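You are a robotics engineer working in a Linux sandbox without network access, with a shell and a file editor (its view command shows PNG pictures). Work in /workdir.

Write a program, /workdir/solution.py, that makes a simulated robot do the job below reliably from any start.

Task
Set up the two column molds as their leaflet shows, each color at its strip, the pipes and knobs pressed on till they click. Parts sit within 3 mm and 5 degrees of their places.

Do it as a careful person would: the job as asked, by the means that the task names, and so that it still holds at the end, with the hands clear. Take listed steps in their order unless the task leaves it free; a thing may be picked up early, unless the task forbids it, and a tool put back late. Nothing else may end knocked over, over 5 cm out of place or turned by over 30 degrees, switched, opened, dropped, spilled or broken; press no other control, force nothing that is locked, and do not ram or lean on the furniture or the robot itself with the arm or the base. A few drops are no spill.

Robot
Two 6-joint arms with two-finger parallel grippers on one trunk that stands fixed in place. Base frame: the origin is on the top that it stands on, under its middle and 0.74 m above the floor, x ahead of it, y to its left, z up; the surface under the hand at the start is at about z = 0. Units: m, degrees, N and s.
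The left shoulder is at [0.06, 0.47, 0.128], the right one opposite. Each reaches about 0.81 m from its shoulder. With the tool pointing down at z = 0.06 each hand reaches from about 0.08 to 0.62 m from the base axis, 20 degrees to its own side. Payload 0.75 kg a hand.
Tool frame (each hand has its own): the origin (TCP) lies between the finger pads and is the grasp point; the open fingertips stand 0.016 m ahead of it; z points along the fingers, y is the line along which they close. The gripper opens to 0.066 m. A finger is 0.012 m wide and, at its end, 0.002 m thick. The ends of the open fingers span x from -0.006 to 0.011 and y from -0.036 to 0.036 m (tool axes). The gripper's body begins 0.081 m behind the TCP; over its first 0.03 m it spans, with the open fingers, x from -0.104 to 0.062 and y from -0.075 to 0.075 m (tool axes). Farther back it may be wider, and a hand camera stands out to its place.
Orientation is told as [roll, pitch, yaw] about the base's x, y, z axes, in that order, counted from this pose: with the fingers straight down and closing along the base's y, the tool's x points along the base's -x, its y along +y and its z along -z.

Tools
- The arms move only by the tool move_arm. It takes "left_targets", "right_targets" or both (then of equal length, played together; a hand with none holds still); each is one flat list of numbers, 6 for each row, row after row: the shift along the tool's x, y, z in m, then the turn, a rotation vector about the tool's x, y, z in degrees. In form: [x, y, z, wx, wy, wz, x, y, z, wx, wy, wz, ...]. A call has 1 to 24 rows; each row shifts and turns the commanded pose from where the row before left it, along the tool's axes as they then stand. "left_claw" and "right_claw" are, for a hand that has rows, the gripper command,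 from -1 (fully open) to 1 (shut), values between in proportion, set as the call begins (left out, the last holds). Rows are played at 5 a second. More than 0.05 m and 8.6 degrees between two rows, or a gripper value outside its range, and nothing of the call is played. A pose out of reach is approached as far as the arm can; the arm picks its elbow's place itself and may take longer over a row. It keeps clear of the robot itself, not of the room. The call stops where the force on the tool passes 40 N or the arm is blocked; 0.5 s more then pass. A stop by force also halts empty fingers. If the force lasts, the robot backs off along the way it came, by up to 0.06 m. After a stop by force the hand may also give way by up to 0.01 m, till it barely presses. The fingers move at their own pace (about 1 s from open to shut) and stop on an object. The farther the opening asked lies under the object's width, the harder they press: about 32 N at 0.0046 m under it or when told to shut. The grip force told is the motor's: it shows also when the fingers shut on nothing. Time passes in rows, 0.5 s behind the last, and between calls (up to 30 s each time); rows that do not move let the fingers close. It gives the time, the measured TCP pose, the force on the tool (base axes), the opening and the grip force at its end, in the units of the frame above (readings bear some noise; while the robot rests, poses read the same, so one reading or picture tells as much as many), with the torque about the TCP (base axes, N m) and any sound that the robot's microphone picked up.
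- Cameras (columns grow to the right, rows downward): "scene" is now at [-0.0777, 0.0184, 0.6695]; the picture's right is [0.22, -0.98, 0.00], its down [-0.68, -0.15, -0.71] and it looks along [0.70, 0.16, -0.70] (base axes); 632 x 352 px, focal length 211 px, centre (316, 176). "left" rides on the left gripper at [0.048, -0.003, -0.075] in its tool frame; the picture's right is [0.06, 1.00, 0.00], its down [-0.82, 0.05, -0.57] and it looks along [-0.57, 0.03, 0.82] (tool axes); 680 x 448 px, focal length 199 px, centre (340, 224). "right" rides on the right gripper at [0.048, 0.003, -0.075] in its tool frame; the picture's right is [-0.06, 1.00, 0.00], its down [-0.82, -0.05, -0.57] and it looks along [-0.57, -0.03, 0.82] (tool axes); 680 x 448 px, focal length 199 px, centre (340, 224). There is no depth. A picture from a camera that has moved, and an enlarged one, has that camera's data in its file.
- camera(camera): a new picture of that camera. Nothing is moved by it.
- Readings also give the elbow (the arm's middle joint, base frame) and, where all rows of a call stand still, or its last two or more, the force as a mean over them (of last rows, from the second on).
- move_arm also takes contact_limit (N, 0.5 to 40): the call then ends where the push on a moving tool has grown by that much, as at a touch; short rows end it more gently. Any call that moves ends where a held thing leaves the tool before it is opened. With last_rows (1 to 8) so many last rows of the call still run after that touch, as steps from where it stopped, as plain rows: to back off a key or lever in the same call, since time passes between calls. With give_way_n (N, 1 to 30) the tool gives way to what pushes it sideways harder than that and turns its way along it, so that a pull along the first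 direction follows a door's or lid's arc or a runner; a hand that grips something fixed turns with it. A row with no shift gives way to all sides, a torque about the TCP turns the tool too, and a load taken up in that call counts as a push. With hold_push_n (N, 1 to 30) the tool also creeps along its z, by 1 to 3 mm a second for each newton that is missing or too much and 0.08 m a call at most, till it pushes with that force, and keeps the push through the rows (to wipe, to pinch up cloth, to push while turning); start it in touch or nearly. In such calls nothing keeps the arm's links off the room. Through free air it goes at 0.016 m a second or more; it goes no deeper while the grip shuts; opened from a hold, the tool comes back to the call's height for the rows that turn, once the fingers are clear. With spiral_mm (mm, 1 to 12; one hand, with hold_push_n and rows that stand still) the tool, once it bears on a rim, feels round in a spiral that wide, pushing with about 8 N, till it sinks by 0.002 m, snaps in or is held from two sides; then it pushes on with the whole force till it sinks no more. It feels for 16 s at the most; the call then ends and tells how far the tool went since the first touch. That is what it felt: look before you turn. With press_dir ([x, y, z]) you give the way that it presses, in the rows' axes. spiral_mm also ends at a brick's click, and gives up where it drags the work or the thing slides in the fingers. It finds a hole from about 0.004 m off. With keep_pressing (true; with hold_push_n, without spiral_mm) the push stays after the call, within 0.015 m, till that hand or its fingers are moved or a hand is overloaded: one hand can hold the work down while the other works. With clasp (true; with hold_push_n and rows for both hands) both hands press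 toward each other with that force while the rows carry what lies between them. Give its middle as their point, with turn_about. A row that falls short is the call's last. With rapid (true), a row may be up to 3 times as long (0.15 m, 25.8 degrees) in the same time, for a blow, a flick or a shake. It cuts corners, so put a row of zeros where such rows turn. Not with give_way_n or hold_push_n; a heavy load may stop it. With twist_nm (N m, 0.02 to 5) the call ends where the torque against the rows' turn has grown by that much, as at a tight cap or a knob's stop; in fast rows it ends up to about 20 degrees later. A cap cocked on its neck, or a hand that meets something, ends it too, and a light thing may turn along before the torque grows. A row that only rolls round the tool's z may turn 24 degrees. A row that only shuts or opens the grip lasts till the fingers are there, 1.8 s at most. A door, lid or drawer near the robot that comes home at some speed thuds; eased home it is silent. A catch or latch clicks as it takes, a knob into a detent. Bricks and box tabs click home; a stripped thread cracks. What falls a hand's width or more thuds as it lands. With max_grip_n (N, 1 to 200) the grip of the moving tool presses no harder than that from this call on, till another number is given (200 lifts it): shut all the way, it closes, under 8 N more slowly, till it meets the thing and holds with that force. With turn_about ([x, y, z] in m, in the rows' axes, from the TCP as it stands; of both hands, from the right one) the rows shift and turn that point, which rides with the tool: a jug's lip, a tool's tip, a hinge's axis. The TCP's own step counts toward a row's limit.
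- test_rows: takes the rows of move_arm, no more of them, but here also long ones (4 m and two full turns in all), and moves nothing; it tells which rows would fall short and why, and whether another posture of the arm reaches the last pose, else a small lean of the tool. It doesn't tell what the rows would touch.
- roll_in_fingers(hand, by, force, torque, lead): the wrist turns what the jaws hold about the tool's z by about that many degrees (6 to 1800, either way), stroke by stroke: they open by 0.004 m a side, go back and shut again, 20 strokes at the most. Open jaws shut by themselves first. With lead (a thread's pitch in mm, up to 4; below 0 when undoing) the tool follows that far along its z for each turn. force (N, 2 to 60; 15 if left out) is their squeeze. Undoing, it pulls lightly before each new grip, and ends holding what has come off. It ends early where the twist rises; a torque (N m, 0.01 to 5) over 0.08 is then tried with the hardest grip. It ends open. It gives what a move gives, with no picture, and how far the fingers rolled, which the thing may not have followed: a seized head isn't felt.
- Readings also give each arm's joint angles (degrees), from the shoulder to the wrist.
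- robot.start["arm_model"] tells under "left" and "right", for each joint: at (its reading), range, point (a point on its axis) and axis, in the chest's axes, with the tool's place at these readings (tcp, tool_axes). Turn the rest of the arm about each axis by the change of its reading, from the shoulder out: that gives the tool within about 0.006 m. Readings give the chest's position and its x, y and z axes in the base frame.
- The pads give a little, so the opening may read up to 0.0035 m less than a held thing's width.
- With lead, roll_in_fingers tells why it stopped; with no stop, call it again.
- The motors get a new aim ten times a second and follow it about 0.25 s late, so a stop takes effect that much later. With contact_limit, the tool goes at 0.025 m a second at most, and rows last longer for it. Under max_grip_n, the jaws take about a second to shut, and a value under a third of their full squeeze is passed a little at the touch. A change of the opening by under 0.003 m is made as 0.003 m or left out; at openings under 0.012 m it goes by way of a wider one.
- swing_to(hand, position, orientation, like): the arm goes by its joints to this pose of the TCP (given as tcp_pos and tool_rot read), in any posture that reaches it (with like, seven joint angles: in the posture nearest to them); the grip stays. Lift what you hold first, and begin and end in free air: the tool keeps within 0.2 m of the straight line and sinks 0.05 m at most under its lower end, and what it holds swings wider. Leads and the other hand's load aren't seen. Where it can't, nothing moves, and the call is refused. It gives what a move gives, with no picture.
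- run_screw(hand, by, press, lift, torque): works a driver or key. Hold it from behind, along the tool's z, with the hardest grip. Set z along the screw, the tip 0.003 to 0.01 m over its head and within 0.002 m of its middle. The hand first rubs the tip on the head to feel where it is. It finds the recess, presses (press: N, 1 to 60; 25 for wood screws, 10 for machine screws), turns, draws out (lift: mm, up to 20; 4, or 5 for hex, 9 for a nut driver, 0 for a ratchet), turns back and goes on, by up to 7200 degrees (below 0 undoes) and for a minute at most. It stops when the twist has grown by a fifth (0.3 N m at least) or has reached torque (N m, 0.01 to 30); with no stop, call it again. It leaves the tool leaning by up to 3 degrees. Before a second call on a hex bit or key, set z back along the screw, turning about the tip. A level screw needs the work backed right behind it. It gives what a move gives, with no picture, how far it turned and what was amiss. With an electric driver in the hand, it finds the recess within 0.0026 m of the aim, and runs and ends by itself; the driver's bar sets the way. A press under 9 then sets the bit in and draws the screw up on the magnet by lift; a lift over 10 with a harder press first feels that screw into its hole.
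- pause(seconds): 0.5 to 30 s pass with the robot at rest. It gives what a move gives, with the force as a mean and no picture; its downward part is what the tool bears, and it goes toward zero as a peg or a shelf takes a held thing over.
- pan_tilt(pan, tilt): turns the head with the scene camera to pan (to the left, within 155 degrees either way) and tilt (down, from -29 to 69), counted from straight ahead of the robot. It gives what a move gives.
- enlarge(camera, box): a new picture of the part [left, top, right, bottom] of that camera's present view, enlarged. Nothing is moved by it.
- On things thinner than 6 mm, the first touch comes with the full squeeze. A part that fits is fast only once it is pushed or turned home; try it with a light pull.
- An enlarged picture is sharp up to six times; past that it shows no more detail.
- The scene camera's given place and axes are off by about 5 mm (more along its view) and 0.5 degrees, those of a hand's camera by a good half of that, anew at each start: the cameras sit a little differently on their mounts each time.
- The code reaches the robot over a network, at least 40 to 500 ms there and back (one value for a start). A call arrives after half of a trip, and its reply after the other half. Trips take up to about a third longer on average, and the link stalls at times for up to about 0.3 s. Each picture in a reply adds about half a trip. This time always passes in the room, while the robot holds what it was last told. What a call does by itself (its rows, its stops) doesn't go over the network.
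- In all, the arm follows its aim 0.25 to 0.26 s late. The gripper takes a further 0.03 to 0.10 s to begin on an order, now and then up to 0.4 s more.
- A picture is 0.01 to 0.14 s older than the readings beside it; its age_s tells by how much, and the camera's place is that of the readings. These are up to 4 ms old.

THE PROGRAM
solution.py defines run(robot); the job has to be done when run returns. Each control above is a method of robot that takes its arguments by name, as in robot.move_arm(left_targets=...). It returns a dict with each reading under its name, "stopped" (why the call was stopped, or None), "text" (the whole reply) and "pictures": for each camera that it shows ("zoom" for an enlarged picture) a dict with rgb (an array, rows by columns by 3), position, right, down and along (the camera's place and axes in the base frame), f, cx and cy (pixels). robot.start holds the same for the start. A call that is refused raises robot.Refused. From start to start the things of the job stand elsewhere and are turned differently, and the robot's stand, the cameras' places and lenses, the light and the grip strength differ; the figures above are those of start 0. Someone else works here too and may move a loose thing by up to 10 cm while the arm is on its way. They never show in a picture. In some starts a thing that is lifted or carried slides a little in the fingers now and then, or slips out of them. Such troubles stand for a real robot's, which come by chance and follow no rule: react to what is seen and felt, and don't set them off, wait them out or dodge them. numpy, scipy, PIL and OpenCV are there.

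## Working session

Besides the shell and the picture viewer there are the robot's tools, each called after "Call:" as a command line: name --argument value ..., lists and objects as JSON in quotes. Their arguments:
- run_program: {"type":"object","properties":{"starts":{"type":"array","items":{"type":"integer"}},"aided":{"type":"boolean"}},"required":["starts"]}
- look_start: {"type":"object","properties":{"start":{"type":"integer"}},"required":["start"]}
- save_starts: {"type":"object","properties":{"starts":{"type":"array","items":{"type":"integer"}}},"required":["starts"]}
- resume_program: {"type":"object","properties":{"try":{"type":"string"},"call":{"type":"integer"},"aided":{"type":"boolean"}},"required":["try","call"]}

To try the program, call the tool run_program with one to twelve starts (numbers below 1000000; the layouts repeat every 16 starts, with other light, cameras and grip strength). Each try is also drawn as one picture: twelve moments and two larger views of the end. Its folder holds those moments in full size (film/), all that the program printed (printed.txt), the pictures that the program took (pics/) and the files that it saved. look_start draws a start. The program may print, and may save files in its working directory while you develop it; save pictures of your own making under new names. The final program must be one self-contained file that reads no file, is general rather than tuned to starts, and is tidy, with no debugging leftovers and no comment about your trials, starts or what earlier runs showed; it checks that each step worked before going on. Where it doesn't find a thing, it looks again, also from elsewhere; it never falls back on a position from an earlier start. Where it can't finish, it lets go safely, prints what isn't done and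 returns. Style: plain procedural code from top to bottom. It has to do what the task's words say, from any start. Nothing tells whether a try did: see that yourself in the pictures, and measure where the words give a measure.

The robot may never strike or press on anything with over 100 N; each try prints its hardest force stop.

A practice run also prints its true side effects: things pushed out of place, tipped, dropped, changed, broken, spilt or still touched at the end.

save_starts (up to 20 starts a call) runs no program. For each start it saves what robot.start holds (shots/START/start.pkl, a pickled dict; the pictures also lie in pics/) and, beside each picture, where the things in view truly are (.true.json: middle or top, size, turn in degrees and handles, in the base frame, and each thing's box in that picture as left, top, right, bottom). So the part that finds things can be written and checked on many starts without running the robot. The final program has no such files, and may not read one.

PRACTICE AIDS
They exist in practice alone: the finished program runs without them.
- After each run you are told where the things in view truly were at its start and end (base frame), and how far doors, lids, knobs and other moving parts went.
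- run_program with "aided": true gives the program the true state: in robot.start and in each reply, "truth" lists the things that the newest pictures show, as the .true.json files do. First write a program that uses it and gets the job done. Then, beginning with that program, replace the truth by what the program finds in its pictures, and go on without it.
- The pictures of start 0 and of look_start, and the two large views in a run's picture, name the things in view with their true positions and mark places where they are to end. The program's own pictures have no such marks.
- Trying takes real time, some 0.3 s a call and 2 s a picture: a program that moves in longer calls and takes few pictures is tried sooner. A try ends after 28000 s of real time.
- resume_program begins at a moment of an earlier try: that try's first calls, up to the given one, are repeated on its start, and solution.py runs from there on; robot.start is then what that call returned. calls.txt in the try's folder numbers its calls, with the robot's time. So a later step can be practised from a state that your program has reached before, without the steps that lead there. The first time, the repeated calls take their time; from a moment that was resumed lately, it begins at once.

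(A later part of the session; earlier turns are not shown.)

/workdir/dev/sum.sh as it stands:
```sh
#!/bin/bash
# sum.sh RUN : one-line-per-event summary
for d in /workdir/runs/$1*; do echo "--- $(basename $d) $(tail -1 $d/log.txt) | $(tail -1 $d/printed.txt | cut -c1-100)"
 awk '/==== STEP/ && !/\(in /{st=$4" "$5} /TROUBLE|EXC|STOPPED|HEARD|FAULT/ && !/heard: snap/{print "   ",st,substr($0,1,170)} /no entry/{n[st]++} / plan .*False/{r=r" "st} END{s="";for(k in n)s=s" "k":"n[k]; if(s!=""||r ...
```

Call:
run_program --starts '[118,112,113,114,115,124,125,126,127,133,134,135]'

```text
start 118: the program ran to its end; ended at 586 s after 471 calls; force stops 0; side effects: none; picture: runs/034_start118/film.png
truly, at the start (base frame, m): pipe end cup middle [0.304, 0.255, 0.012], turned 173.0 degrees; pink flower screen middle [0.165, -0.026, 0.071], turned -154.0 degrees; pipe end cup middle [0.398, 0.242, 0.012], turned -148.0 degrees; blue star screen middle [0.374, -0.053, 0.071], turned 68.0 degrees; wooden guide bar middle [0.456, 0.081, 0.008], turned -81.0 degrees; clear mold pipe middle [0.478, 0.226, 0.025], turned -1.0 degrees; pink pull knob middle [0.212, 0.058, 0.01], turned 138.0 degrees; clear mold pipe middle [0.451, -0.153, 0.025], turned -126.0 degrees; blue pull knob middle [0.258, -0.036, 0.01], turned 59.0 degrees; column mold stand middle [0.365, 0.1, 0.011], turned -90.0 degrees; letter n block middle [0.305, -0.2, 0.014], turned -94.0 degrees; heart block middle [0.375, -0.2, 0.014], turned -93.0 degrees; letter p block middle [0.305, -0.255, 0.014], turned -85.0 degrees; letter o block middle [0.375, -0.255, 0.014], turned -87.0 degrees; column mold leaflet middle [0.629, 0.1, 0.133], turned -90.0 degrees; red clamp nut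 middle [0.27, -0.35, 0.007], turned 0.0 degrees
truly, at the end (base frame, m): pipe end cup middle [0.365, 0.146, 0.024], turned 169.0 degrees; pink flower screen middle [0.366, 0.145, 0.089], turned -120.0 degrees; pipe end cup middle [0.365, 0.054, 0.024], turned -162.0 degrees; blue star screen middle [0.365, 0.055, 0.089], turned 145.0 degrees; wooden guide bar middle [0.365, 0.1, 0.121], turned -91.0 degrees; clear mold pipe middle [0.365, 0.054, 0.068], turned 31.0 degrees; pink pull knob middle [0.366, 0.145, 0.158], turned 162.0 degrees; clear mold pipe middle [0.365, 0.146, 0.068], turned 92.0 degrees; blue pull knob middle [0.365, 0.055, 0.158], turned 71.0 degrees; embosser bed middle [0.365, -0.39, 0.022], turned -90.0 degrees; red clamp nut middle [0.27, -0.43, 0.007], turned 0.0 degrees; clamp frame middle [0.47, -0.39, 0.005], turned -90.0 degrees; embosser leaflet middle [0.629, -0.39, 0.133], turned -90.0 degrees; red clamp nut middle [0.27, -0.35, 0.007], turned 0.0 degrees; letter o block middle [0.375, -0.255, 0.014], turned -87.0 degrees; letter p block middle [0.305, -0.255, 0.014], turned -85.0 degrees
Trouble: it is not seen to sit in its place
Both molds are set up.

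start 112: the program ran to its end; ended at 527 s after 388 calls; force stops 0; side effects: none; picture: runs/034_start112/film.png
truly, at the start (base frame, m): pipe end cup middle [0.311, 0.25, 0.012], turned 103.0 degrees; pink flower screen middle [0.512, 0.382, 0.071], turned 28.0 degrees; pipe end cup middle [0.229, -0.046, 0.012], turned 151.0 degrees; blue star screen middle [0.243, 0.098, 0.071], turned -139.0 degrees; wooden guide bar middle [0.479, 0.126, 0.008], turned -76.0 degrees; clear mold pipe middle [0.415, 0.265, 0.025], turned -173.0 degrees; pink pull knob middle [0.198, 0.163, 0.01], turned -142.0 degrees; clear mold pipe middle [0.4, -0.091, 0.025], turned -161.0 degrees; blue pull knob middle [0.28, 0.035, 0.01], turned -100.0 degrees; column mold stand middle [0.365, 0.1, 0.011], turned -90.0 degrees; heart block middle [0.375, -0.2, 0.014], turned -93.0 degrees; letter n block middle [0.305, -0.2, 0.014], turned -94.0 degrees; letter o block middle [0.375, -0.255, 0.014], turned -87.0 degrees; letter p block middle [0.305, -0.255, 0.014], turned -85.0 degrees; column mold leaflet middle [0.629, 0.1, 0.133], turned -90.0 degrees; red clamp nut middle [0.27, -0.35, 0.007], turned 0.0 degrees
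truly, at the end (base frame, m): pipe end cup middle [0.366, 0.146, 0.024], turned 103.0 degrees; pink flower screen middle [0.366, 0.145, 0.089], turned 0.0 degrees; pipe end cup middle [0.366, 0.053, 0.024], turned -180.0 degrees; blue star screen middle [0.365, 0.053, 0.089], turned -110.0 degrees; wooden guide bar middle [0.366, 0.099, 0.121], turned -90.0 degrees; clear mold pipe middle [0.366, 0.146, 0.068], turned 45.0 degrees; pink pull knob middle [0.366, 0.145, 0.158], turned -117.0 degrees; clear mold pipe middle [0.366, 0.053, 0.068], turned -62.0 degrees; blue pull knob middle [0.365, 0.053, 0.158], turned 110.0 degrees; embosser bed middle [0.365, -0.39, 0.022], turned -90.0 degrees; red clamp nut middle [0.27, -0.43, 0.007], turned 0.0 degrees; clamp frame middle [0.47, -0.39, 0.005], turned -90.0 degrees; embosser leaflet middle [0.629, -0.39, 0.133], turned -90.0 degrees; red clamp nut middle [0.27, -0.35, 0.007], turned 0.0 degrees; letter o block middle [0.375, -0.255, 0.014], turned -87.0 degrees; letter p block middle [0.305, -0.255, 0.014], turned -85.0 degrees
Trouble: it was not where it had been seen
Both molds are set up.

start 113: the program ran to its end; ended at 448 s after 375 calls; force stops 0; side effects: none; picture: runs/034_start113/film.png
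truly, at the start (base frame, m): pipe end cup middle [0.479, 0.298, 0.012], turned -164.0 degrees; pink flower screen middle [0.375, 0.285, 0.071], turned 75.0 degrees; pipe end cup middle [0.144, -0.029, 0.012], turned 69.0 degrees; blue star screen middle [0.245, -0.068, 0.071], turned -174.0 degrees; wooden guide bar middle [0.413, 0.232, 0.008], turned 179.0 degrees; clear mold pipe middle [0.476, 0.158, 0.025], turned 135.0 degrees; pink pull knob middle [0.264, 0.114, 0.01], turned 93.0 degrees; clear mold pipe middle [0.366, -0.117, 0.025], turned -59.0 degrees; blue pull knob middle [0.269, 0.173, 0.01], turned 60.0 degrees; embosser bed middle [0.365, -0.39, 0.022], turned -90.0 degrees; clamp frame middle [0.47, -0.39, 0.005], turned -90.0 degrees; red clamp nut middle [0.27, -0.43, 0.007], turned 0.0 degrees; red clamp nut middle [0.27, -0.35, 0.007], turned 0.0 degrees; embosser leaflet middle [0.629, -0.39, 0.133], turned -90.0 degrees; letter o block middle [0.375, -0.255, 0.014], turned -87.0 degrees; letter p block middle [0.305, -0.255, 0.014], turned -85.0 degrees
truly, at the end (base frame, m): pipe end cup middle [0.366, 0.146, 0.024], turned 122.0 degrees; pink flower screen middle [0.367, 0.145, 0.089], turned 60.0 degrees; pipe end cup middle [0.366, 0.054, 0.024], turned 82.0 degrees; blue star screen middle [0.366, 0.053, 0.089], turned -132.0 degrees; wooden guide bar middle [0.366, 0.099, 0.121], turned -91.0 degrees; clear mold pipe middle [0.366, 0.054, 0.068], turned 46.0 degrees; pink pull knob middle [0.367, 0.145, 0.158], turned -154.0 degrees; clear mold pipe middle [0.366, 0.146, 0.068], turned 15.0 degrees; blue pull knob middle [0.366, 0.053, 0.158], turned 85.0 degrees; embosser bed middle [0.365, -0.39, 0.022], turned -90.0 degrees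; red clamp nut middle [0.27, -0.43, 0.007], turned 0.0 degrees; clamp frame middle [0.47, -0.39, 0.005], turned -90.0 degrees; embosser leaflet middle [0.629, -0.39, 0.133], turned -90.0 degrees; red clamp nut middle [0.27, -0.35, 0.007], turned 0.0 degrees; letter o block middle [0.375, -0.255, 0.014], turned -87.0 degrees; letter p block middle [0.305, -0.255, 0.014], turned -85.0 degrees
Both molds are set up.

start 114: the program ran to its end; ended at 501 s after 385 calls; force stops 0; side effects: none; picture: runs/034_start114/film.png
truly, at the start (base frame, m): pipe end cup middle [0.166, 0.183, 0.012], turned -35.0 degrees; pink flower screen middle [0.366, 0.272, 0.071], turned 143.0 degrees; pipe end cup middle [0.329, -0.047, 0.012], turned -17.0 degrees; blue star screen middle [0.168, -0.016, 0.071], turned -137.0 degrees; wooden guide bar middle [0.481, 0.136, 0.008], turned -101.0 degrees; clear mold pipe middle [0.484, 0.372, 0.025], turned 89.0 degrees; pink pull knob middle [0.219, 0.266, 0.01], turned -23.0 degrees; clear mold pipe middle [0.436, -0.089, 0.025], turned 19.0 degrees; blue pull knob middle [0.243, 0.031, 0.01], turned -36.0 degrees; column mold stand middle [0.365, 0.1, 0.011], turned -90.0 degrees; letter n block middle [0.305, -0.2, 0.014], turned -94.0 degrees; heart block middle [0.375, -0.2, 0.014], turned -93.0 degrees; letter p block middle [0.305, -0.255, 0.014], turned -85.0 degrees; letter o block middle [0.375, -0.255, 0.014], turned -87.0 degrees; column mold leaflet middle [0.621, 0.103, 0.133], turned -90.0 degrees; red clamp nut middle [0.27, -0.35, 0.007], turned 0.0 degrees
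truly, at the end (base frame, m): pipe end cup middle [0.366, 0.146, 0.024], turned -4.0 degrees; pink flower screen middle [0.366, 0.146, 0.089], turned 125.0 degrees; pipe end cup middle [0.365, 0.055, 0.024], turned 147.0 degrees; blue star screen middle [0.365, 0.055, 0.089], turned -94.0 degrees; wooden guide bar middle [0.366, 0.1, 0.121], turned 89.0 degrees; clear mold pipe middle [0.366, 0.146, 0.068], turned 30.0 degrees; pink pull knob middle [0.366, 0.146, 0.158], turned -36.0 degrees; clear mold pipe middle [0.365, 0.055, 0.068], turned -62.0 degrees; blue pull knob middle [0.365, 0.055, 0.158], turned -22.0 degrees; embosser bed middle [0.365, -0.39, 0.022], turned -90.0 degrees; red clamp nut middle [0.27, -0.43, 0.007], turned 0.0 degrees; clamp frame middle [0.47, -0.39, 0.005], turned -90.0 degrees; embosser leaflet middle [0.629, -0.39, 0.133], turned -90.0 degrees; red clamp nut middle [0.27, -0.35, 0.007], turned 0.0 degrees; letter o block middle [0.375, -0.255, 0.014], turned -87.0 degrees; letter p block middle [0.305, -0.255, 0.014], turned -85.0 degrees
Both molds are set up.

start 115: the program ran to its end; ended at 649 s after 412 calls; force stops 0; side effects: none; picture: runs/034_start115/film.png
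truly, at the start (base frame, m): pipe end cup middle [0.263, 0.26, 0.012], turned 31.0 degrees; pink flower screen middle [0.157, 0.079, 0.071], turned 159.0 degrees; pipe end cup middle [0.316, -0.134, 0.012], turned -166.0 degrees; blue star screen middle [0.472, 0.059, 0.071], turned -143.0 degrees; wooden guide bar middle [0.336, 0.376, 0.008], turned 23.0 degrees; clear mold pipe middle [0.476, 0.278, 0.05], turned -89.0 degrees; pink pull knob middle [0.27, 0.165, 0.01], turned -66.0 degrees; clear mold pipe middle [0.427, -0.105, 0.025], turned 128.0 degrees; blue pull knob middle [0.193, -0.03, 0.01], turned -110.0 degrees; embosser bed middle [0.365, -0.39, 0.022], turned -90.0 degrees; clamp frame middle [0.47, -0.39, 0.005], turned -90.0 degrees; red clamp nut middle [0.27, -0.43, 0.007], turned 0.0 degrees; red clamp nut middle [0.27, -0.35, 0.007], turned 0.0 degrees; embosser leaflet middle [0.629, -0.39, 0.133], turned -90.0 degrees; letter o block middle [0.375, -0.255, 0.014], turned -87.0 degrees; letter p block middle [0.305, -0.255, 0.014], turned -85.0 degrees
truly, at the end (base frame, m): pipe end cup middle [0.365, 0.145, 0.024], turned 30.0 degrees; pink flower screen middle [0.366, 0.145, 0.089], turned -174.0 degrees; pipe end cup middle [0.365, 0.054, 0.024], turned -149.0 degrees; blue star screen middle [0.365, 0.054, 0.089], turned -148.0 degrees; wooden guide bar middle [0.366, 0.099, 0.121], turned -90.0 degrees; clear mold pipe middle [0.365, 0.145, 0.068], turned -159.0 degrees; pink pull knob middle [0.366, 0.145, 0.158], turned 41.0 degrees; clear mold pipe middle [0.365, 0.054, 0.068], turned -133.0 degrees; blue pull knob middle [0.365, 0.054, 0.158], turned -71.0 degrees; embosser bed middle [0.365, -0.39, 0.022], turned -90.0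 degrees; red clamp nut middle [0.27, -0.43, 0.007], turned 0.0 degrees; clamp frame middle [0.47, -0.39, 0.005], turned -90.0 degrees; embosser leaflet middle [0.629, -0.39, 0.133], turned -90.0 degrees; red clamp nut middle [0.27, -0.35, 0.007], turned 0.0 degrees; letter o block middle [0.375, -0.255, 0.014], turned -87.0 degrees; letter p block middle [0.305, -0.255, 0.014], turned -85.0 degrees
Both molds are set up.

start 124: the program ran to its end; ended at 525 s after 346 calls; force stops 0; side effects: none; picture: runs/034_start124/film.png
truly, at the start (base frame, m): pipe end cup middle [0.098, 0.219, 0.012], turned 127.0 degrees; pink flower screen middle [0.216, 0.313, 0.071], turned 48.0 degrees; pipe end cup middle [0.134, -0.087, 0.012], turned -50.0 degrees; blue star screen middle [0.205, 0.084, 0.071], turned -115.0 degrees; wooden guide bar middle [0.419, 0.075, 0.008], turned 78.0 degrees; clear mold pipe middle [0.407, 0.287, 0.025], turned -114.0 degrees; pink pull knob middle [0.215, 0.142, 0.01], turned -62.0 degrees; clear mold pipe middle [0.358, -0.122, 0.025], turned -34.0 degrees; blue pull knob middle [0.262, -0.056, 0.01], turned 107.0 degrees; column mold stand middle [0.315, 0.1, 0.011], turned -90.0 degrees; letter n block middle [0.255, -0.2, 0.014], turned -94.0 degrees; heart block middle [0.325, -0.2, 0.014], turned -93.0 degrees; letter p block middle [0.255, -0.255, 0.014], turned -85.0 degrees; letter o block middle [0.325, -0.255, 0.014], turned -87.0 degrees; column mold leaflet middle [0.579, 0.1, 0.133], turned -90.0 degrees; red clamp nut middle [0.22, -0.35, 0.007], turned 0.0 degrees
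truly, at the end (base frame, m): pipe end cup middle [0.316, 0.146, 0.024], turned 156.0 degrees; pink flower screen middle [0.316, 0.145, 0.089], turned 63.0 degrees; pipe end cup middle [0.315, 0.053, 0.024], turned -5.0 degrees; blue star screen middle [0.314, 0.054, 0.089], turned -100.0 degrees; wooden guide bar middle [0.316, 0.099, 0.121], turned -90.0 degrees; clear mold pipe middle [0.315, 0.053, 0.068], turned -134.0 degrees; pink pull knob middle [0.316, 0.145, 0.158], turned 50.0 degrees; clear mold pipe middle [0.316, 0.146, 0.068], turned 31.0 degrees; blue pull knob middle [0.314, 0.054, 0.158], turned 135.0 degrees; embosser leaflet middle [0.579, -0.39, 0.133], turned -90.0 degrees; embosser bed middle [0.315, -0.39, 0.022], turned -90.0 degrees; clamp frame middle [0.42, -0.39, 0.005], turned -90.0 degrees; red clamp nut middle [0.22, -0.43, 0.007], turned 0.0 degrees; red clamp nut middle [0.22, -0.35, 0.007], turned 0.0 degrees; letter o block middle [0.325, -0.255, 0.014], turned -87.0 degrees; letter p block middle [0.255, -0.255, 0.014], turned -85.0 degrees
Both molds are set up.

start 125: the program ran to its end; ended at 522 s after 371 calls; force stops 0; side effects: none; picture: runs/034_start125/film.png
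truly, at the start (base frame, m): pipe end cup middle [0.257, 0.162, 0.012], turned -64.0 degrees; pink flower screen middle [0.379, 0.251, 0.071], turned -53.0 degrees; pipe end cup middle [0.165, 0.017, 0.012], turned -118.0 degrees; blue star screen middle [0.476, 0.187, 0.071], turned -145.0 degrees; wooden guide bar middle [0.325, 0.375, 0.008], turned 170.0 degrees; clear mold pipe middle [0.456, 0.338, 0.025], turned 90.0 degrees; pink pull knob middle [0.148, 0.172, 0.01], turned -39.0 degrees; clear mold pipe middle [0.411, -0.04, 0.025], turned 9.0 degrees; blue pull knob middle [0.28, -0.042, 0.01], turned 88.0 degrees; embosser bed middle [0.365, -0.39, 0.022], turned -90.0 degrees; clamp frame middle [0.47, -0.39, 0.005], turned -90.0 degrees; red clamp nut middle [0.27, -0.43, 0.007], turned 0.0 degrees; red clamp nut middle [0.27, -0.35, 0.007], turned 0.0 degrees; embosser leaflet middle [0.629, -0.39, 0.133], turned -90.0 degrees; letter o block middle [0.375, -0.255, 0.014], turned -87.0 degrees; letter p block middle [0.305, -0.255, 0.014], turned -85.0 degrees
truly, at the end (base frame, m): pipe end cup middle [0.365, 0.054, 0.024], turned -64.0 degrees; pink flower screen middle [0.365, 0.146, 0.089], turned -63.0 degrees; pipe end cup middle [0.365, 0.145, 0.024], turned -140.0 degrees; blue star screen middle [0.365, 0.055, 0.089], turned -154.0 degrees; wooden guide bar middle [0.366, 0.099, 0.121], turned 89.0 degrees; clear mold pipe middle [0.365, 0.145, 0.068], turned -179.0 degrees; pink pull knob middle [0.365, 0.146, 0.158], turned -4.0 degrees; clear mold pipe middle [0.365, 0.054, 0.068], turned -139.0 degrees; blue pull knob middle [0.365, 0.055, 0.158], turned 90.0 degrees; embosser bed middle [0.365, -0.39, 0.022], turned -90.0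 degrees; embosser leaflet middle [0.629, -0.39, 0.133], turned -90.0 degrees; clamp frame middle [0.47, -0.39, 0.005], turned -90.0 degrees; red clamp nut middle [0.27, -0.43, 0.007], turned 0.0 degrees; red clamp nut middle [0.27, -0.35, 0.007], turned 0.0 degrees; letter o block middle [0.375, -0.255, 0.014], turned -87.0 degrees; letter p block middle [0.305, -0.255, 0.014], turned -85.0 degrees
Trouble: it was not where it had been seen
Both molds are set up.

start 126: the program ran to its end; ended at 742 s after 473 calls; force stops 0; side effects: none; picture: runs/034_start126/film.png
truly, at the start (base frame, m): pipe end cup middle [0.117, 0.227, 0.012], turned 127.0 degrees; pink flower screen middle [0.273, 0.132, 0.071], turned -112.0 degrees; pipe end cup middle [0.46, -0.132, 0.012], turned -115.0 degrees; blue star screen middle [0.263, 0.012, 0.071], turned 125.0 degrees; wooden guide bar middle [0.446, 0.003, 0.008], turned 99.0 degrees; clear mold pipe middle [0.45, 0.301, 0.025], turned -59.0 degrees; pink pull knob middle [0.154, 0.096, 0.01], turned 51.0 degrees; clear mold pipe middle [0.367, -0.032, 0.025], turned -91.0 degrees; blue pull knob middle [0.215, 0.229, 0.01], turned -8.0 degrees; heart block middle [0.375, -0.15, 0.014], turned -93.0 degrees; letter n block middle [0.305, -0.15, 0.014], turned -94.0 degrees; letter o block middle [0.375, -0.205, 0.014], turned -87.0 degrees; letter p block middle [0.305, -0.205, 0.014], turned -85.0 degrees; column mold stand middle [0.365, 0.15, 0.011], turned -90.0 degrees; red clamp nut middle [0.27, -0.3, 0.007], turned 0.0 degrees; embosser bed middle [0.365, -0.34, 0.022], turned -90.0 degrees
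truly, at the end (base frame, m): pipe end cup middle [0.365, 0.195, 0.024], turned 168.0 degrees; pink flower screen middle [0.365, 0.196, 0.089], turned -97.0 degrees; pipe end cup middle [0.365, 0.103, 0.024], turned 43.0 degrees; blue star screen middle [0.366, 0.104, 0.089], turned 141.0 degrees; wooden guide bar middle [0.366, 0.149, 0.121], turned 91.0 degrees; clear mold pipe middle [0.365, 0.195, 0.068], turned 26.0 degrees; pink pull knob middle [0.365, 0.196, 0.158], turned 94.0 degrees; clear mold pipe middle [0.365, 0.103, 0.068], turned -81.0 degrees; blue pull knob middle [0.366, 0.104, 0.158], turned -4.0 degrees; embosser bed middle [0.365, -0.34, 0.022], turned -90.0 degrees; red clamp nut middle [0.27, -0.38, 0.007], turned 0.0 degrees; clamp frame middle [0.47, -0.34, 0.005], turned -90.0 degrees; embosser leaflet middle [0.629, -0.34, 0.133], turned -90.0 degrees; red clamp nut middle [0.27, -0.3, 0.007], turned 0.0 degrees; letter o block middle [0.375, -0.205, 0.014], turned -87.0 degrees; letter p block middle [0.305, -0.205, 0.014], turned -85.0 degrees
Trouble: it can't be set down as it is held
Trouble: it can't be set down as it is held
Trouble: it slipped out of the fingers
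Trouble: it slipped out of the fingers
Trouble: it was not where it had been seen
Both molds are set up.

start 127: the program ran to its end; ended at 426 s after 364 calls; force stops 0; side effects: none; picture: runs/034_start127/film.png
truly, at the start (base frame, m): pipe end cup middle [0.183, 0.178, 0.012], turned -68.0 degrees; pink flower screen middle [0.453, 0.369, 0.071], turned 54.0 degrees; pipe end cup middle [0.194, 0.087, 0.012], turned -92.0 degrees; blue star screen middle [0.262, 0.066, 0.071], turned -83.0 degrees; wooden guide bar middle [0.25, 0.346, 0.008], turned 157.0 degrees; clear mold pipe middle [0.43, 0.262, 0.025], turned 27.0 degrees; pink pull knob middle [0.291, 0.159, 0.01], turned -93.0 degrees; clear mold pipe middle [0.418, -0.142, 0.025], turned 172.0 degrees; blue pull knob middle [0.229, -0.031, 0.01], turned -176.0 degrees; embosser bed middle [0.365, -0.39, 0.022], turned -90.0 degrees; clamp frame middle [0.47, -0.39, 0.005], turned -90.0 degrees; red clamp nut middle [0.27, -0.43, 0.007], turned 0.0 degrees; red clamp nut middle [0.27, -0.35, 0.007], turned 0.0 degrees; embosser leaflet middle [0.629, -0.39, 0.133], turned -90.0 degrees; letter o block middle [0.375, -0.255, 0.014], turned -87.0 degrees; letter p block middle [0.305, -0.255, 0.014], turned -85.0 degrees
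truly, at the end (base frame, m): pipe end cup middle [0.364, 0.147, 0.024], turned -38.0 degrees; pink flower screen middle [0.364, 0.147, 0.089], turned 28.0 degrees; pipe end cup middle [0.365, 0.054, 0.024], turned 28.0 degrees; blue star screen middle [0.365, 0.055, 0.089], turned -50.0 degrees; wooden guide bar middle [0.366, 0.1, 0.121], turned 90.0 degrees; clear mold pipe middle [0.365, 0.054, 0.068], turned 22.0 degrees; pink pull knob middle [0.364, 0.147, 0.158], turned -65.0 degrees; clear mold pipe middle [0.364, 0.147, 0.068], turned 15.0 degrees; blue pull knob middle [0.365, 0.055, 0.158], turned -172.0 degrees; embosser bed middle [0.365, -0.39, 0.022], turned -90.0 degrees; embosser leaflet middle [0.629, -0.39, 0.133], turned -90.0 degrees; red clamp nut middle [0.27, -0.43, 0.007], turned 0.0 degrees; clamp frame middle [0.47, -0.39, 0.005], turned -90.0 degrees; red clamp nut middle [0.27, -0.35, 0.007], turned 0.0 degrees; letter o block middle [0.375, -0.255, 0.014], turned -87.0 degrees; letter p block middle [0.305, -0.255, 0.014], turned -85.0 degrees
Both molds are set up.

start 133: the program ran to its end; ended at 447 s after 359 calls; force stops 0; side effects: none; picture: runs/034_start133/film.png
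truly, at the start (base frame, m): pipe end cup middle [0.335, 0.248, 0.012], turned -157.0 degrees; pink flower screen middle [0.266, 0.149, 0.071], turned -15.0 degrees; pipe end cup middle [0.26, -0.125, 0.012], turned -130.0 degrees; blue star screen middle [0.125, 0.113, 0.071], turned 162.0 degrees; wooden guide bar middle [0.471, 0.107, 0.008], turned 71.0 degrees; clear mold pipe middle [0.46, 0.33, 0.025], turned 178.0 degrees; pink pull knob middle [0.266, 0.068, 0.01], turned -2.0 degrees; clear mold pipe middle [0.377, -0.08, 0.025], turned -8.0 degrees; blue pull knob middle [0.199, -0.034, 0.01], turned 166.0 degrees; heart block middle [0.375, -0.2, 0.014], turned -93.0 degrees; letter n block middle [0.305, -0.2, 0.014], turned -94.0 degrees; column mold stand middle [0.365, 0.1, 0.011], turned -90.0 degrees; letter o block middle [0.375, -0.255, 0.014], turned -87.0 degrees; letter p block middle [0.305, -0.255, 0.014], turned -85.0 degrees; column mold leaflet middle [0.629, 0.1, 0.133], turned -90.0 degrees; red clamp nut middle [0.27, -0.35, 0.007], turned 0.0 degrees
truly, at the end (base frame, m): pipe end cup middle [0.365, 0.054, 0.024], turned -160.0 degrees; pink flower screen middle [0.364, 0.147, 0.089], turned 1.0 degrees; pipe end cup middle [0.365, 0.147, 0.024], turned 47.0 degrees; blue star screen middle [0.366, 0.055, 0.089], turned -173.0 degrees; wooden guide bar middle [0.365, 0.101, 0.121], turned 91.0 degrees; clear mold pipe middle [0.365, 0.147, 0.068], turned 29.0 degrees; pink pull knob middle [0.364, 0.147, 0.158], turned 109.0 degrees; clear mold pipe middle [0.365, 0.054, 0.068], turned -131.0 degrees; blue pull knob middle [0.366, 0.055, 0.158], turned -160.0 degrees; embosser bed middle [0.365, -0.39, 0.022], turned -90.0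 degrees; red clamp nut middle [0.27, -0.43, 0.007], turned 0.0 degrees; clamp frame middle [0.47, -0.39, 0.005], turned -90.0 degrees; embosser leaflet middle [0.629, -0.39, 0.133], turned -90.0 degrees; red clamp nut middle [0.27, -0.35, 0.007], turned 0.0 degrees; letter o block middle [0.375, -0.255, 0.014], turned -87.0 degrees; letter p block middle [0.305, -0.255, 0.014], turned -85.0 degrees
Both molds are set up.

start 134: the program ran to its end; ended at 662 s after 443 calls; force stops 0; side effects: none; picture: runs/034_start134/film.png
truly, at the start (base frame, m): pipe end cup middle [0.304, 0.255, 0.012], turned 173.0 degrees; pink flower screen middle [0.165, -0.026, 0.071], turned -154.0 degrees; pipe end cup middle [0.398, 0.242, 0.012], turned -148.0 degrees; blue star screen middle [0.374, -0.053, 0.071], turned 68.0 degrees; wooden guide bar middle [0.456, 0.081, 0.008], turned -81.0 degrees; clear mold pipe middle [0.478, 0.226, 0.025], turned -1.0 degrees; pink pull knob middle [0.212, 0.058, 0.01], turned 138.0 degrees; clear mold pipe middle [0.451, -0.153, 0.025], turned -126.0 degrees; blue pull knob middle [0.258, -0.036, 0.01], turned 59.0 degrees; column mold stand middle [0.365, 0.1, 0.011], turned -90.0 degrees; letter n block middle [0.305, -0.2, 0.014], turned -94.0 degrees; heart block middle [0.375, -0.2, 0.014], turned -93.0 degrees; letter p block middle [0.305, -0.255, 0.014], turned -85.0 degrees; letter o block middle [0.375, -0.255, 0.014], turned -87.0 degrees; column mold leaflet middle [0.629, 0.1, 0.133], turned -90.0 degrees; red clamp nut middle [0.27, -0.35, 0.007], turned 0.0 degrees
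truly, at the end (base frame, m): pipe end cup middle [0.365, 0.145, 0.024], turned 177.0 degrees; pink flower screen middle [0.366, 0.145, 0.089], turned -124.0 degrees; pipe end cup middle [0.365, 0.053, 0.024], turned -164.0 degrees; blue star screen middle [0.365, 0.053, 0.089], turned 142.0 degrees; wooden guide bar middle [0.366, 0.099, 0.121], turned -91.0 degrees; clear mold pipe middle [0.365, 0.053, 0.068], turned 30.0 degrees; pink pull knob middle [0.366, 0.145, 0.158], turned 154.0 degrees; clear mold pipe middle [0.365, 0.145, 0.068], turned 75.0 degrees; blue pull knob middle [0.365, 0.053, 0.158], turned 76.0 degrees; embosser bed middle [0.365, -0.39, 0.022], turned -90.0 degrees; red clamp nut middle [0.27, -0.43, 0.007], turned 0.0 degrees; clamp frame middle [0.47, -0.39, 0.005], turned -90.0 degrees; embosser leaflet middle [0.629, -0.39, 0.133], turned -90.0 degrees; red clamp nut middle [0.27, -0.35, 0.007], turned 0.0 degrees; letter o block middle [0.375, -0.255, 0.014], turned -87.0 degrees; letter p block middle [0.305, -0.255, 0.014], turned -85.0 degrees
Trouble: it is not seen to sit in its place
Both molds are set up.

start 135: the program ran to its end; ended at 543 s after 426 calls; force stops 0; side effects: none; picture: runs/034_start135/film.png
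truly, at the start (base frame, m): pipe end cup middle [0.269, 0.26, 0.012], turned 95.0 degrees; pink flower screen middle [0.359, 0.281, 0.071], turned -129.0 degrees; pipe end cup middle [0.251, -0.058, 0.012], turned 6.0 degrees; blue star screen middle [0.405, -0.144, 0.071], turned 113.0 degrees; wooden guide bar middle [0.197, 0.097, 0.008], turned 104.0 degrees; clear mold pipe middle [0.472, 0.367, 0.025], turned -180.0 degrees; pink pull knob middle [0.123, 0.154, 0.01], turned -94.0 degrees; clear mold pipe middle [0.456, -0.034, 0.025], turned 35.0 degrees; blue pull knob middle [0.26, 0.099, 0.01], turned -67.0 degrees; column mold stand middle [0.365, 0.1, 0.011], turned -90.0 degrees; letter n block middle [0.305, -0.2, 0.014], turned -94.0 degrees; heart block middle [0.375, -0.2, 0.014], turned -93.0 degrees; letter p block middle [0.305, -0.255, 0.014], turned -85.0 degrees; letter o block middle [0.375, -0.255, 0.014], turned -87.0 degrees; column mold leaflet middle [0.629, 0.1, 0.133], turned -90.0 degrees; red clamp nut middle [0.27, -0.35, 0.007], turned 0.0 degrees
truly, at the end (base frame, m): pipe end cup middle [0.366, 0.146, 0.024], turned 71.0 degrees; pink flower screen middle [0.367, 0.145, 0.089], turned -150.0 degrees; pipe end cup middle [0.365, 0.054, 0.024], turned 35.0 degrees; blue star screen middle [0.364, 0.054, 0.089], turned -152.0 degrees; wooden guide bar middle [0.366, 0.099, 0.121], turned 88.0 degrees; clear mold pipe middle [0.366, 0.146, 0.068], turned 31.0 degrees; pink pull knob middle [0.367, 0.145, 0.158], turned -69.0 degrees; clear mold pipe middle [0.365, 0.054, 0.068], turned -166.0 degrees; blue pull knob middle [0.364, 0.054, 0.158], turned -58.0 degrees; embosser bed middle [0.365, -0.39, 0.022], turned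 -90.0 degrees; red clamp nut middle [0.27, -0.43, 0.007], turned 0.0 degrees; clamp frame middle [0.47, -0.39, 0.005], turned -90.0 degrees; embosser leaflet middle [0.629, -0.39, 0.133], turned -90.0 degrees; red clamp nut middle [0.27, -0.35, 0.007], turned 0.0 degrees; letter o block middle [0.375, -0.255, 0.014], turned -87.0 degrees; letter p block middle [0.305, -0.255, 0.014], turned -85.0 degrees
Trouble: it slipped out of the fingers
Both molds are set up.
```

```bash
cd /workdir; dev/sum.sh 034; echo; grep -n -B14 -A3 "TROUBLE" runs/034_start126/log.txt | grep -v "steer\|glide" | cut -c1-170 | head -110
```

```text
--- 034_start112 388 END clock 525.20 real 504 | Both molds are set up.
    (knob blue) 307 TROUBLE it was not where it had been seen
--- 034_start113 375 END clock 447.20 real 464 | Both molds are set up.
    misses (pipe pink):2 (screen blue):1 relays
--- 034_start114 385 END clock 499.80 real 503 | Both molds are set up.
    misses (bar None):1 relays
--- 034_start115 412 END clock 646.40 real 580 | Both molds are set up.
    misses (screen blue):4 relays
--- 034_start118 471 END clock 584.90 real 563 | Both molds are set up.
    (screen blue) 259 TROUBLE it is not seen to sit in its place
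    misses (knob blue):1 (screen pink):1 relays (pipe pink) (bar None)
--- 034_start124 346 END clock 522.50 real 496 | Both molds are set up.
--- 034_start125 371 END clock 519.50 real 495 | Both molds are set up.
    (cup pink) 70 TROUBLE it was not where it had been seen
    misses (pipe blue):1 relays
--- 034_start126 473 END clock 739.40 real 643 | Both molds are set up.
    (cup blue) 45 TROUBLE it can't be set down as it is held
    (cup blue) 51 TROUBLE it can't be set down as it is held
    (cup pink) 131 STOPPED stopped in row 8 (left hand): the held thing left the tool; the commanded pose is now the measured one
    (cup pink) 131 TROUBLE it slipped out of the fingers
    (cup pink) 176 STOPPED stopped in row 8 (left hand): the held thing left the tool; the commanded pose is now the measured one
    (cup pink) 176 TROUBLE it slipped out of the fingers
    (pipe blue) 219 TROUBLE it was not where it had been seen
    misses relays (cup pink)
--- 034_start127 364 END clock 425.20 real 440 | Both molds are set up.
    misses (screen blue):1 relays
--- 034_start133 359 END clock 446.40 real 451 | Both molds are set up.
--- 034_start134 443 END clock 659.70 real 587 | Both molds are set up.
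    (screen blue) 263 TROUBLE it is not seen to sit in its place
    misses relays (pipe pink) (bar None)
--- 034_start135 426 END clock 542.40 real 527 | Both molds are set up.
    (cup pink) 77 STOPPED stopped in row 9 (left hand): the held thing left the tool; the commanded pose is now the measured one
    (cup pink) 77 TROUBLE it slipped out of the fingers
    misses relays (screen blue)

54-33 calibrated right 6 [-0.3 -0.2 0.2 0.7 -0.9 -3.4 -0.0 -0.3 -0.0] [-0.5 3.3 -0.5] [-0.236 -0.340 -0.019] [1.0 -0.1 -0.3] 0.590
55-35   travel 1 [0.064 -0.379 -0.274] [0.17 -0.62 0.83]
56-36 look cup [-0.0 0.0 -1.8] [0.6 2.6 -1.0] 0.79 204
58-38 look cup [-0.006 0.002 -0.005] [-0.0 -0.2 1.3] 0.76 200
62-41 look cup [-0.012 0.004 0.024] [-0.115 -0.281 0.556] 0.85 194
65-43 gripped 0.055 [0.302 0.032 0.035] [0.72 -0.55 -0.21]
67-45 in hand cup [0.218 0.453 0.352] [1.2 0.1 -3.1] (0.82 1.00) 196 0.055
68:45 TROUBLE it can't be set down as it is held
70-48   travel 2 [0.022 -0.009 0.003] [-1.4 -0.5 0.5]
71-51 follow [0.000 0.000 0.000 0.000 0.000 -0.000] 0.95
72:51 TROUBLE it can't be set down as it is held
73-54 follow [0.000 0.000 0.000 0.000 0.000 -0.000] 0.96
74-56   travel 2 [-0.044 -0.143 -0.105] [0.1 -0.2 1.4]
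75-57 in hand cup [0.030 -0.328 0.094] [-0.9 -0.1 3.6] (0.71 1.00) 181 0.055
--
142-120 sight [0.060 0.124 0.064] [-0.266 0.560 -0.000] ((stand 359 1.00) (cup 102 0.98))
143-120 calibrated left 6 [0.6 0.2 -0.0 -1.9 -0.9 -1.6 0.0 -0.3 -0.0] [0.47 0.55 -0.84] [-0.108 0.117 0.040] [0.506 -0.122 0.119] 0.360
144-122   travel 1 [0.004 -0.006 -0.170] [-1.1 -0.1 0.7]
145-123 look cup [-0.134 -0.062 -0.197] [0.85 -0.65 0.26] 1.00 263
147-125 look cup [-0.016 -0.020 -0.055] [-0.35 -0.74 0.56] 0.99 250
151-128 look cup [-0.026 -0.041 0.226] [-0.102 0.378 -0.300] 0.99 235
154-130 gripped 0.055 [-0.2 -0.9 -0.2] [-1.4 0.2 0.4]
155-131 STOPPED stopped in row 8 (left hand): the held thing left the tool; the commanded pose is now the measured one
156:131 TROUBLE it slipped out of the fingers
158-133   travel 1 [-0.386 -0.113 0.267] [-1.0 1.9 1.4]
159-136 follow [-0.000 0.000 0.000 0.000 0.000 -0.000] 0.95
--
192-165 search cup grey [0.318 0.329 0.012] 179.99 0.95 0.95 17.31
193-165 plan cup pink left 0.00 2.09 True
194-167   travel 1 [0.288 0.112 0.193] [0.07 0.80 -0.81]
195-168 look cup [0.001 -0.102 0.050] [-0.50 -0.90 0.55] 1.00 263
197-170 look cup [0.001 -0.024 0.007] [-0.062 0.168 -0.146] 1.00 250
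201-173 look cup [-0.007 -0.056 -0.009] [0.338 0.217 0.052] 0.99 234
204-175 gripped 0.055 [0.66 -0.52 0.40] [-0.4 -1.7 0.2]
205-176 STOPPED stopped in row 8 (left hand): the held thing left the tool; the commanded pose is now the measured one
206:176 TROUBLE it slipped out of the fingers
208-178   travel 1 [-0.316 -0.239 -0.034] [0.5 1.2 1.2]
209-181 follow [-0.000 0.000 0.000 0.000 -0.000 -0.000] 0.95
--
242-204 lowered [-0.8 0.5 1.0] [1.0 -0.8 2.9]
244-208 sight [0.115 -0.269 -0.007] [0.3 -1.5 0.2] ((stand 359 0.84) (cup 208 0.99) (cup 77 0.99))
245-208 placed cup pink [-0.172 -0.134 -0.102] 0.022 0.99
246-208 ==== STEP (pipe blue) clock 363.00 real 329
247-209   travel 1 [-0.090 0.032 -0.111] [1.0 -0.6 -1.4]
248-212 follow [-0.000 0.000 0.000 0.000 -0.000 -0.000] 0.94
249-213 in place? cup 0.99 173 [-0.555 0.496 0.073]
250-214 in place? cup 0.98 186 [0.16 -0.72 0.12]
251-214 plan pipe blue right 60.00 1.47 True
252-216   travel 1 [-0.139 0.146 0.195] [-0.69 0.15 -0.09]
253-217 look pipe [0.1 -0.0 -2.3] [3.3 2.0 -2.8] 0.685 149
255-219 look pipe [0.06 -0.00 -0.70] [0.57 -0.82 0.21] 0.619 176
256:219 TROUBLE it was not where it had been seen
258-221   travel 1 [-0.153 0.155 0.093] [-0.57 0.07 -0.86]
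259-224 follow [-0.000 0.000 -0.000 0.000 -0.000 -0.000] 0.95
```

```bash
cd /workdir && for d in runs/01[89]* runs/02[0-8]* runs/03[124]*; do awk -v d=$(basename $d) '/==== STEP/ && !/\(in /{st=$4" "$5} /FAULT/{f=$1} /gripped/{g=$0} /left the tool/{print d, st, ($1-f<4?"FORCED":""), $1, $6, "|", g}' $d/log.txt; done; echo; cat runs/03[124]*/log.txt | awk '/ in hand /{ if (prev ~ /glide/ && pp ~ /gripped/) print $4, $0 } {pp=prev; prev=$0}' | awk '$1=="cup"' | cut -c1-110 | head -80
```

```text
019_start4 (cup pink)  88 7 | 87 gripped 0.055 [-0.071 0.223 0.445] [0.06 -0.36 0.81]
019_start4 (bar None)  302 1 | 299 gripped 0.021 [0.098 0.304 0.107] [-0.8 -1.1 1.4]
020_start10 (pipe blue)  168 5 | 165 gripped 0.048 [0.038 -0.273 -0.214] [1.0 0.9 0.4]
020_start13 (cup pink)  79 8 | 78 gripped 0.055 [-0.209 -0.431 -0.222] [-0.012 0.501 -0.412]
026_start4 (bar None)  311 8 | 310 gripped 0.014 [-0.312 0.338 -0.253] [-0.4 -0.1 1.4]
028_start26 (bar None)  344 5 | 341 gripped 0.021 [0.303 -0.588 -0.080] [-0.43 -0.00 0.74]
028_start31 (cup blue)  49 9 | 48 gripped 0.055 [-0.414 0.165 -0.063] [0.9 1.5 -1.4]
028_start4 (cup pink)  87 9 | 86 gripped 0.055 [0.329 -0.038 0.523] [0.32 -0.79 -0.24]
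031_start103 (pipe blue)  140 1 | 137 gripped 0.049 [-0.055 -0.439 -0.312] [-0.538 0.058 0.560]
031_start105 (pipe pink)  170 5 | 167 gripped 0.048 [-0.296 0.482 -0.432] [2.1 -0.4 1.1]
031_start96 (pipe blue)  146 9 | 143 gripped 0.049 [-0.201 -0.509 0.341] [-0.72 -0.59 -0.05]
031_start97 (cup pink)  87 9 | 86 gripped 0.055 [0.438 -0.252 0.012] [-0.6 -0.2 1.2]
031_start99 (cup blue)  49 8 | 48 gripped 0.055 [0.01 -0.72 0.07] [-1.4 -0.2 0.2]
032_start111 (cup pink)  76 9 | 75 gripped 0.055 [-0.23 -0.73 -0.06] [-0.84 0.21 0.78]
032_start118 (cup blue)  52 5 | 49 gripped 0.055 [0.1 -1.0 0.1] [-1.8 -0.6 -0.8]
032_start123 (bar None)  267 7 | 266 gripped 0.022 [0.62 0.60 0.08] [1.8 -0.7 -1.1]
034_start126 (cup pink)  131 8 | 130 gripped 0.055 [-0.2 -0.9 -0.2] [-1.4 0.2 0.4]
034_start126 (cup pink)  176 8 | 175 gripped 0.055 [0.66 -0.52 0.40] [-0.4 -1.7 0.2]
034_start135 (cup pink)  77 9 | 76 gripped 0.055 [0.002 -0.434 0.228] [-0.123 -0.531 0.473]

cup 45 in hand cup [0.028 0.000 0.002] [-0.228 -0.181 0.050] (1.04 0.99) 228 0.055
cup 75 in hand cup [-0.164 0.036 -0.000] [0.6 -0.1 -1.0] (1.05 1.00) 231 0.055
cup 46 in hand cup [0.158 -0.454 0.011] [-1.2 -0.1 -1.9] (0.76 0.98) 230 0.055
cup 79 in hand cup [0.069 0.360 0.069] [2.1 -0.1 -2.9] (0.91 0.96) 192 0.055
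cup 49 in hand cup [-0.064 -0.089 -0.003] [-0.4 0.0 -0.9] (0.99 0.94) 226 0.055
cup 92 in hand cup [-0.075 -0.284 -0.005] [-0.3 0.1 -0.9] (1.03 0.98) 227 0.055
cup 63 in hand cup [-0.428 0.055 -0.224] [-0.53 -0.12 0.72] (1.01 0.97) 225 0.055
cup 91 in hand cup [0.262 -0.499 0.016] [-0.4 -0.4 -2.3] (0.73 0.93) 233 0.055
cup 56 in hand cup [0.118 0.404 0.005] [0.78 0.14 0.23] (1.02 0.97) 226 0.055
cup 86 in hand cup [0.055 -0.261 0.004] [-0.7 0.1 -1.1] (1.04 0.98) 231 0.055
cup 45 in hand cup [-0.287 -0.502 -0.014] [-0.6 0.2 -1.9] (1.02 0.98) 231 0.055
cup 75 in hand cup [-0.14 -0.74 -0.01] [-1.9 0.1 -1.6] (0.79 0.99) 230 0.055
cup 46 in hand cup [0.161 -0.010 0.004] [0.211 -0.087 0.082] (1.04 0.99) 224 0.055
cup 85 in hand cup [0.048 0.089 -0.001] [1.0 -0.1 0.3] (1.04 0.99) 224 0.055
cup 44 in hand cup [0.144 -0.013 -0.069] [0.179 -0.009 -0.539] (1.03 0.98) 229 0.055
cup 78 in hand cup [-0.116 0.511 -0.001] [1.7 0.1 0.4] (0.95 1.00) 230 0.055
cup 62 in hand cup [-0.211 0.065 -0.004] [0.227 0.175 0.433] (1.02 0.97) 228 0.055
cup 94 in hand cup [-0.142 -0.088 -0.008] [-0.433 0.101 0.084] (1.03 0.98) 227 0.055
cup 47 in hand cup [0.025 -0.374 0.006] [-0.592 -0.344 -0.286] (0.99 0.95) 222 0.055
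cup 105 in hand cup [-0.031 0.318 0.002] [0.183 -0.332 0.118] (1.03 0.98) 224 0.055
cup 51 in hand cup [-0.054 -0.352 0.029] [-0.6 0.1 -1.2] (1.05 1.00) 227 0.055
cup 83 in hand cup [-0.011 -0.466 -0.001] [-1.3 0.1 -0.9] (1.05 1.00) 229 0.055
cup 96 in hand cup [-0.042 -0.012 -0.002] [0.334 0.041 -0.188] (1.05 1.00) 230 0.055
cup 124 in hand cup [0.170 0.115 0.280] [-0.81 -0.10 -0.06] (1.05 1.00) 194 0.055
cup 46 in hand cup [-0.228 0.004 -0.004] [0.9 0.2 -1.8] (1.03 0.98) 230 0.055
cup 93 in hand cup [-0.143 0.429 -0.154] [0.26 0.17 -0.65] (1.03 0.98) 184 0.055
cup 48 in hand cup [-0.018 -0.399 -0.001] [-0.70 0.15 -0.54] (1.04 0.99) 227 0.055
cup 80 in hand cup [0.018 -0.333 -0.001] [-0.226 0.162 0.221] (1.04 0.99) 227 0.055
cup 47 in hand cup [0.140 0.258 0.237] [-0.81 0.16 0.34] (1.05 1.00) 188 0.056
cup 114 in hand cup [0.037 -0.082 0.000] [0.103 0.091 0.173] (1.05 1.00) 229 0.055
cup 47 in hand cup [-0.330 0.056 0.002] [0.1 0.2 -2.0] (1.04 0.99) 227 0.055
cup 95 in hand cup [-0.168 -0.463 -0.010] [-1.5 0.1 -1.4] (0.92 0.96) 225 0.055
cup 47 in hand cup [0.106 0.144 0.001] [0.36 -0.31 0.66] (1.03 0.99) 228 0.055
cup 78 in hand cup [-0.161 -0.017 0.003] [0.131 -0.237 -0.458] (1.04 0.99) 227 0.055
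cup 46 in hand cup [-0.032 -0.225 -0.001] [-0.494 -0.126 -0.331] (1.03 0.98) 229 0.055
cup 84 in hand cup [-0.1 2.3 -0.1] [1.3 -0.1 1.6] (1.05 1.00) 224 0.055
cup 51 in hand cup [-0.004 -0.040 -0.001] [0.86 -0.18 -0.43] (1.05 1.00) 229 0.055
cup 74 in hand cup [-0.262 0.277 0.000] [1.0 -0.1 -0.3] (1.05 1.00) 231 0.055
cup 46 in hand cup [0.054 -0.225 0.001] [-0.9 0.3 -3.2] (0.81 1.00) 231 0.055
cup 78 in hand cup [-0.061 0.157 0.001] [0.78 0.30 0.09] (1.04 0.99) 226 0.055
cup 46 in hand cup [-0.066 -0.081 -0.005] [0.66 -0.18 -0.81] (1.04 1.00) 230 0.055
cup 76 in hand cup [-0.022 -0.387 -0.003] [-0.58 -0.15 -0.66] (1.05 1.00) 229 0.055
cup 46 in hand cup [-0.23 -0.79 -0.02] [-1.6 0.4 -1.9] (0.79 0.96) 226 0.055
cup 78 in hand cup [0.043 0.116 0.002] [1.0 0.2 0.2] (1.04 0.98) 225 0.055
cup 49 in hand cup [-0.008 0.438 -0.001] [1.6 0.1 0.4] (0.99 1.00) 230 0.055
cup 83 in hand cup [0.019 0.332 0.010] [1.5 0.1 1.9] (0.691 0.98) 225 0.055
cup 47 in hand cup [-0.238 0.326 0.127] [1.1 -0.1 2.0] (0.92 0.99) 221 0.055
cup 78 in hand cup [0.001 -0.254 0.002] [0.122 -0.097 0.057] (1.03 0.98) 229 0.055
cup 47 in hand cup [-0.13 -0.70 -0.01] [-1.9 0.2 -4.2] (0.76 0.99) 230 0.055
cup 80 in hand cup [-0.121 0.073 -0.003] [0.81 0.12 -0.09] (1.04 1.00) 223 0.055
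cup 50 in hand cup [-0.296 0.306 -0.004] [1.5 0.0 -0.0] (0.92 0.99) 224 0.056
cup 83 in hand cup [0.088 -0.058 0.005] [0.73 -0.11 -0.02] (1.04 0.99) 222 0.055
cup 51 in hand cup [0.07 -0.67 -0.03] [-2.7 0.0 -2.4] (0.653 0.99) 226 0.055
cup 83 in hand cup [-0.006 -0.370 -0.001] [-0.4 0.1 -0.9] (1.05 0.99) 226 0.055
cup 47 in hand cup [0.183 -0.227 -0.080] [-0.166 -0.063 0.070] (1.02 0.97) 223 0.055
cup 98 in hand cup [-0.12 -0.69 -0.01] [-0.6 0.2 -1.0] (1.02 0.96) 226 0.055
cup 47 in hand cup [-0.085 -0.406 -0.007] [-0.6 -0.2 -1.4] (1.05 1.00) 232 0.055
cup 81 in hand cup [-0.120 0.171 -0.001] [0.72 -0.19 -0.03] (1.05 1.00) 229 0.055
cup 46 in hand cup [-0.155 -0.381 -0.008] [-0.486 0.096 -0.257] (1.03 0.97) 226 0.055
cup 78 in hand cup [0.000 -0.080 -0.002] [-0.155 0.002 -0.378] (1.03 0.99) 225 0.055
cup 48 in hand cup [-0.077 -0.327 -0.005] [-0.69 -0.03 -0.50] (1.05 1.00) 232 0.055
cup 89 in hand cup [0.101 -0.179 0.000] [-0.2 -0.1 -1.6] (1.03 0.98) 232 0.055
cup 45 in hand cup [0.218 0.453 0.352] [1.2 0.1 -3.1] (0.82 1.00) 196 0.055
cup 80 in hand cup [0.239 0.220 0.389] [-0.217 0.094 0.173] (1.04 0.99) 190 0.055
cup 151 in hand cup [-0.049 -0.361 -0.113] [-0.582 0.067 0.317] (1.05 0.99) 198 0.055
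cup 195 in hand cup [-0.085 0.386 0.000] [1.6 0.0 0.6] (0.97 1.00) 232 0.055
cup 47 in hand cup [-0.180 0.108 0.002] [-0.2 0.0 -1.0] (1.05 1.00) 221 0.055
cup 79 in hand cup [-0.1 -1.0 -0.0] [-1.5 -0.1 -2.6] (0.75 0.99) 223 0.055
cup 46 in hand cup [0.115 -0.189 0.006] [-0.2 -0.2 -1.5] (1.05 1.00) 228 0.055
cup 82 in hand cup [-0.077 0.193 -0.099] [-1.7 -0.2 1.9] (1.04 0.98) 188 0.055
cup 50 in hand cup [-0.075 0.042 0.000] [0.01 -0.07 -0.83] (1.04 0.99) 228 0.055
cup 82 in hand cup [0.022 -0.352 0.002] [-0.65 -0.11 -0.67] (1.04 0.99) 228 0.055
cup 47 in hand cup [-0.15 -0.77 -0.01] [-1.9 0.2 -4.6] (0.79 0.98) 230 0.055
cup 97 in hand cup [-0.117 -0.022 -0.003] [-0.08 0.13 -0.79] (1.04 0.99) 223 0.055
```

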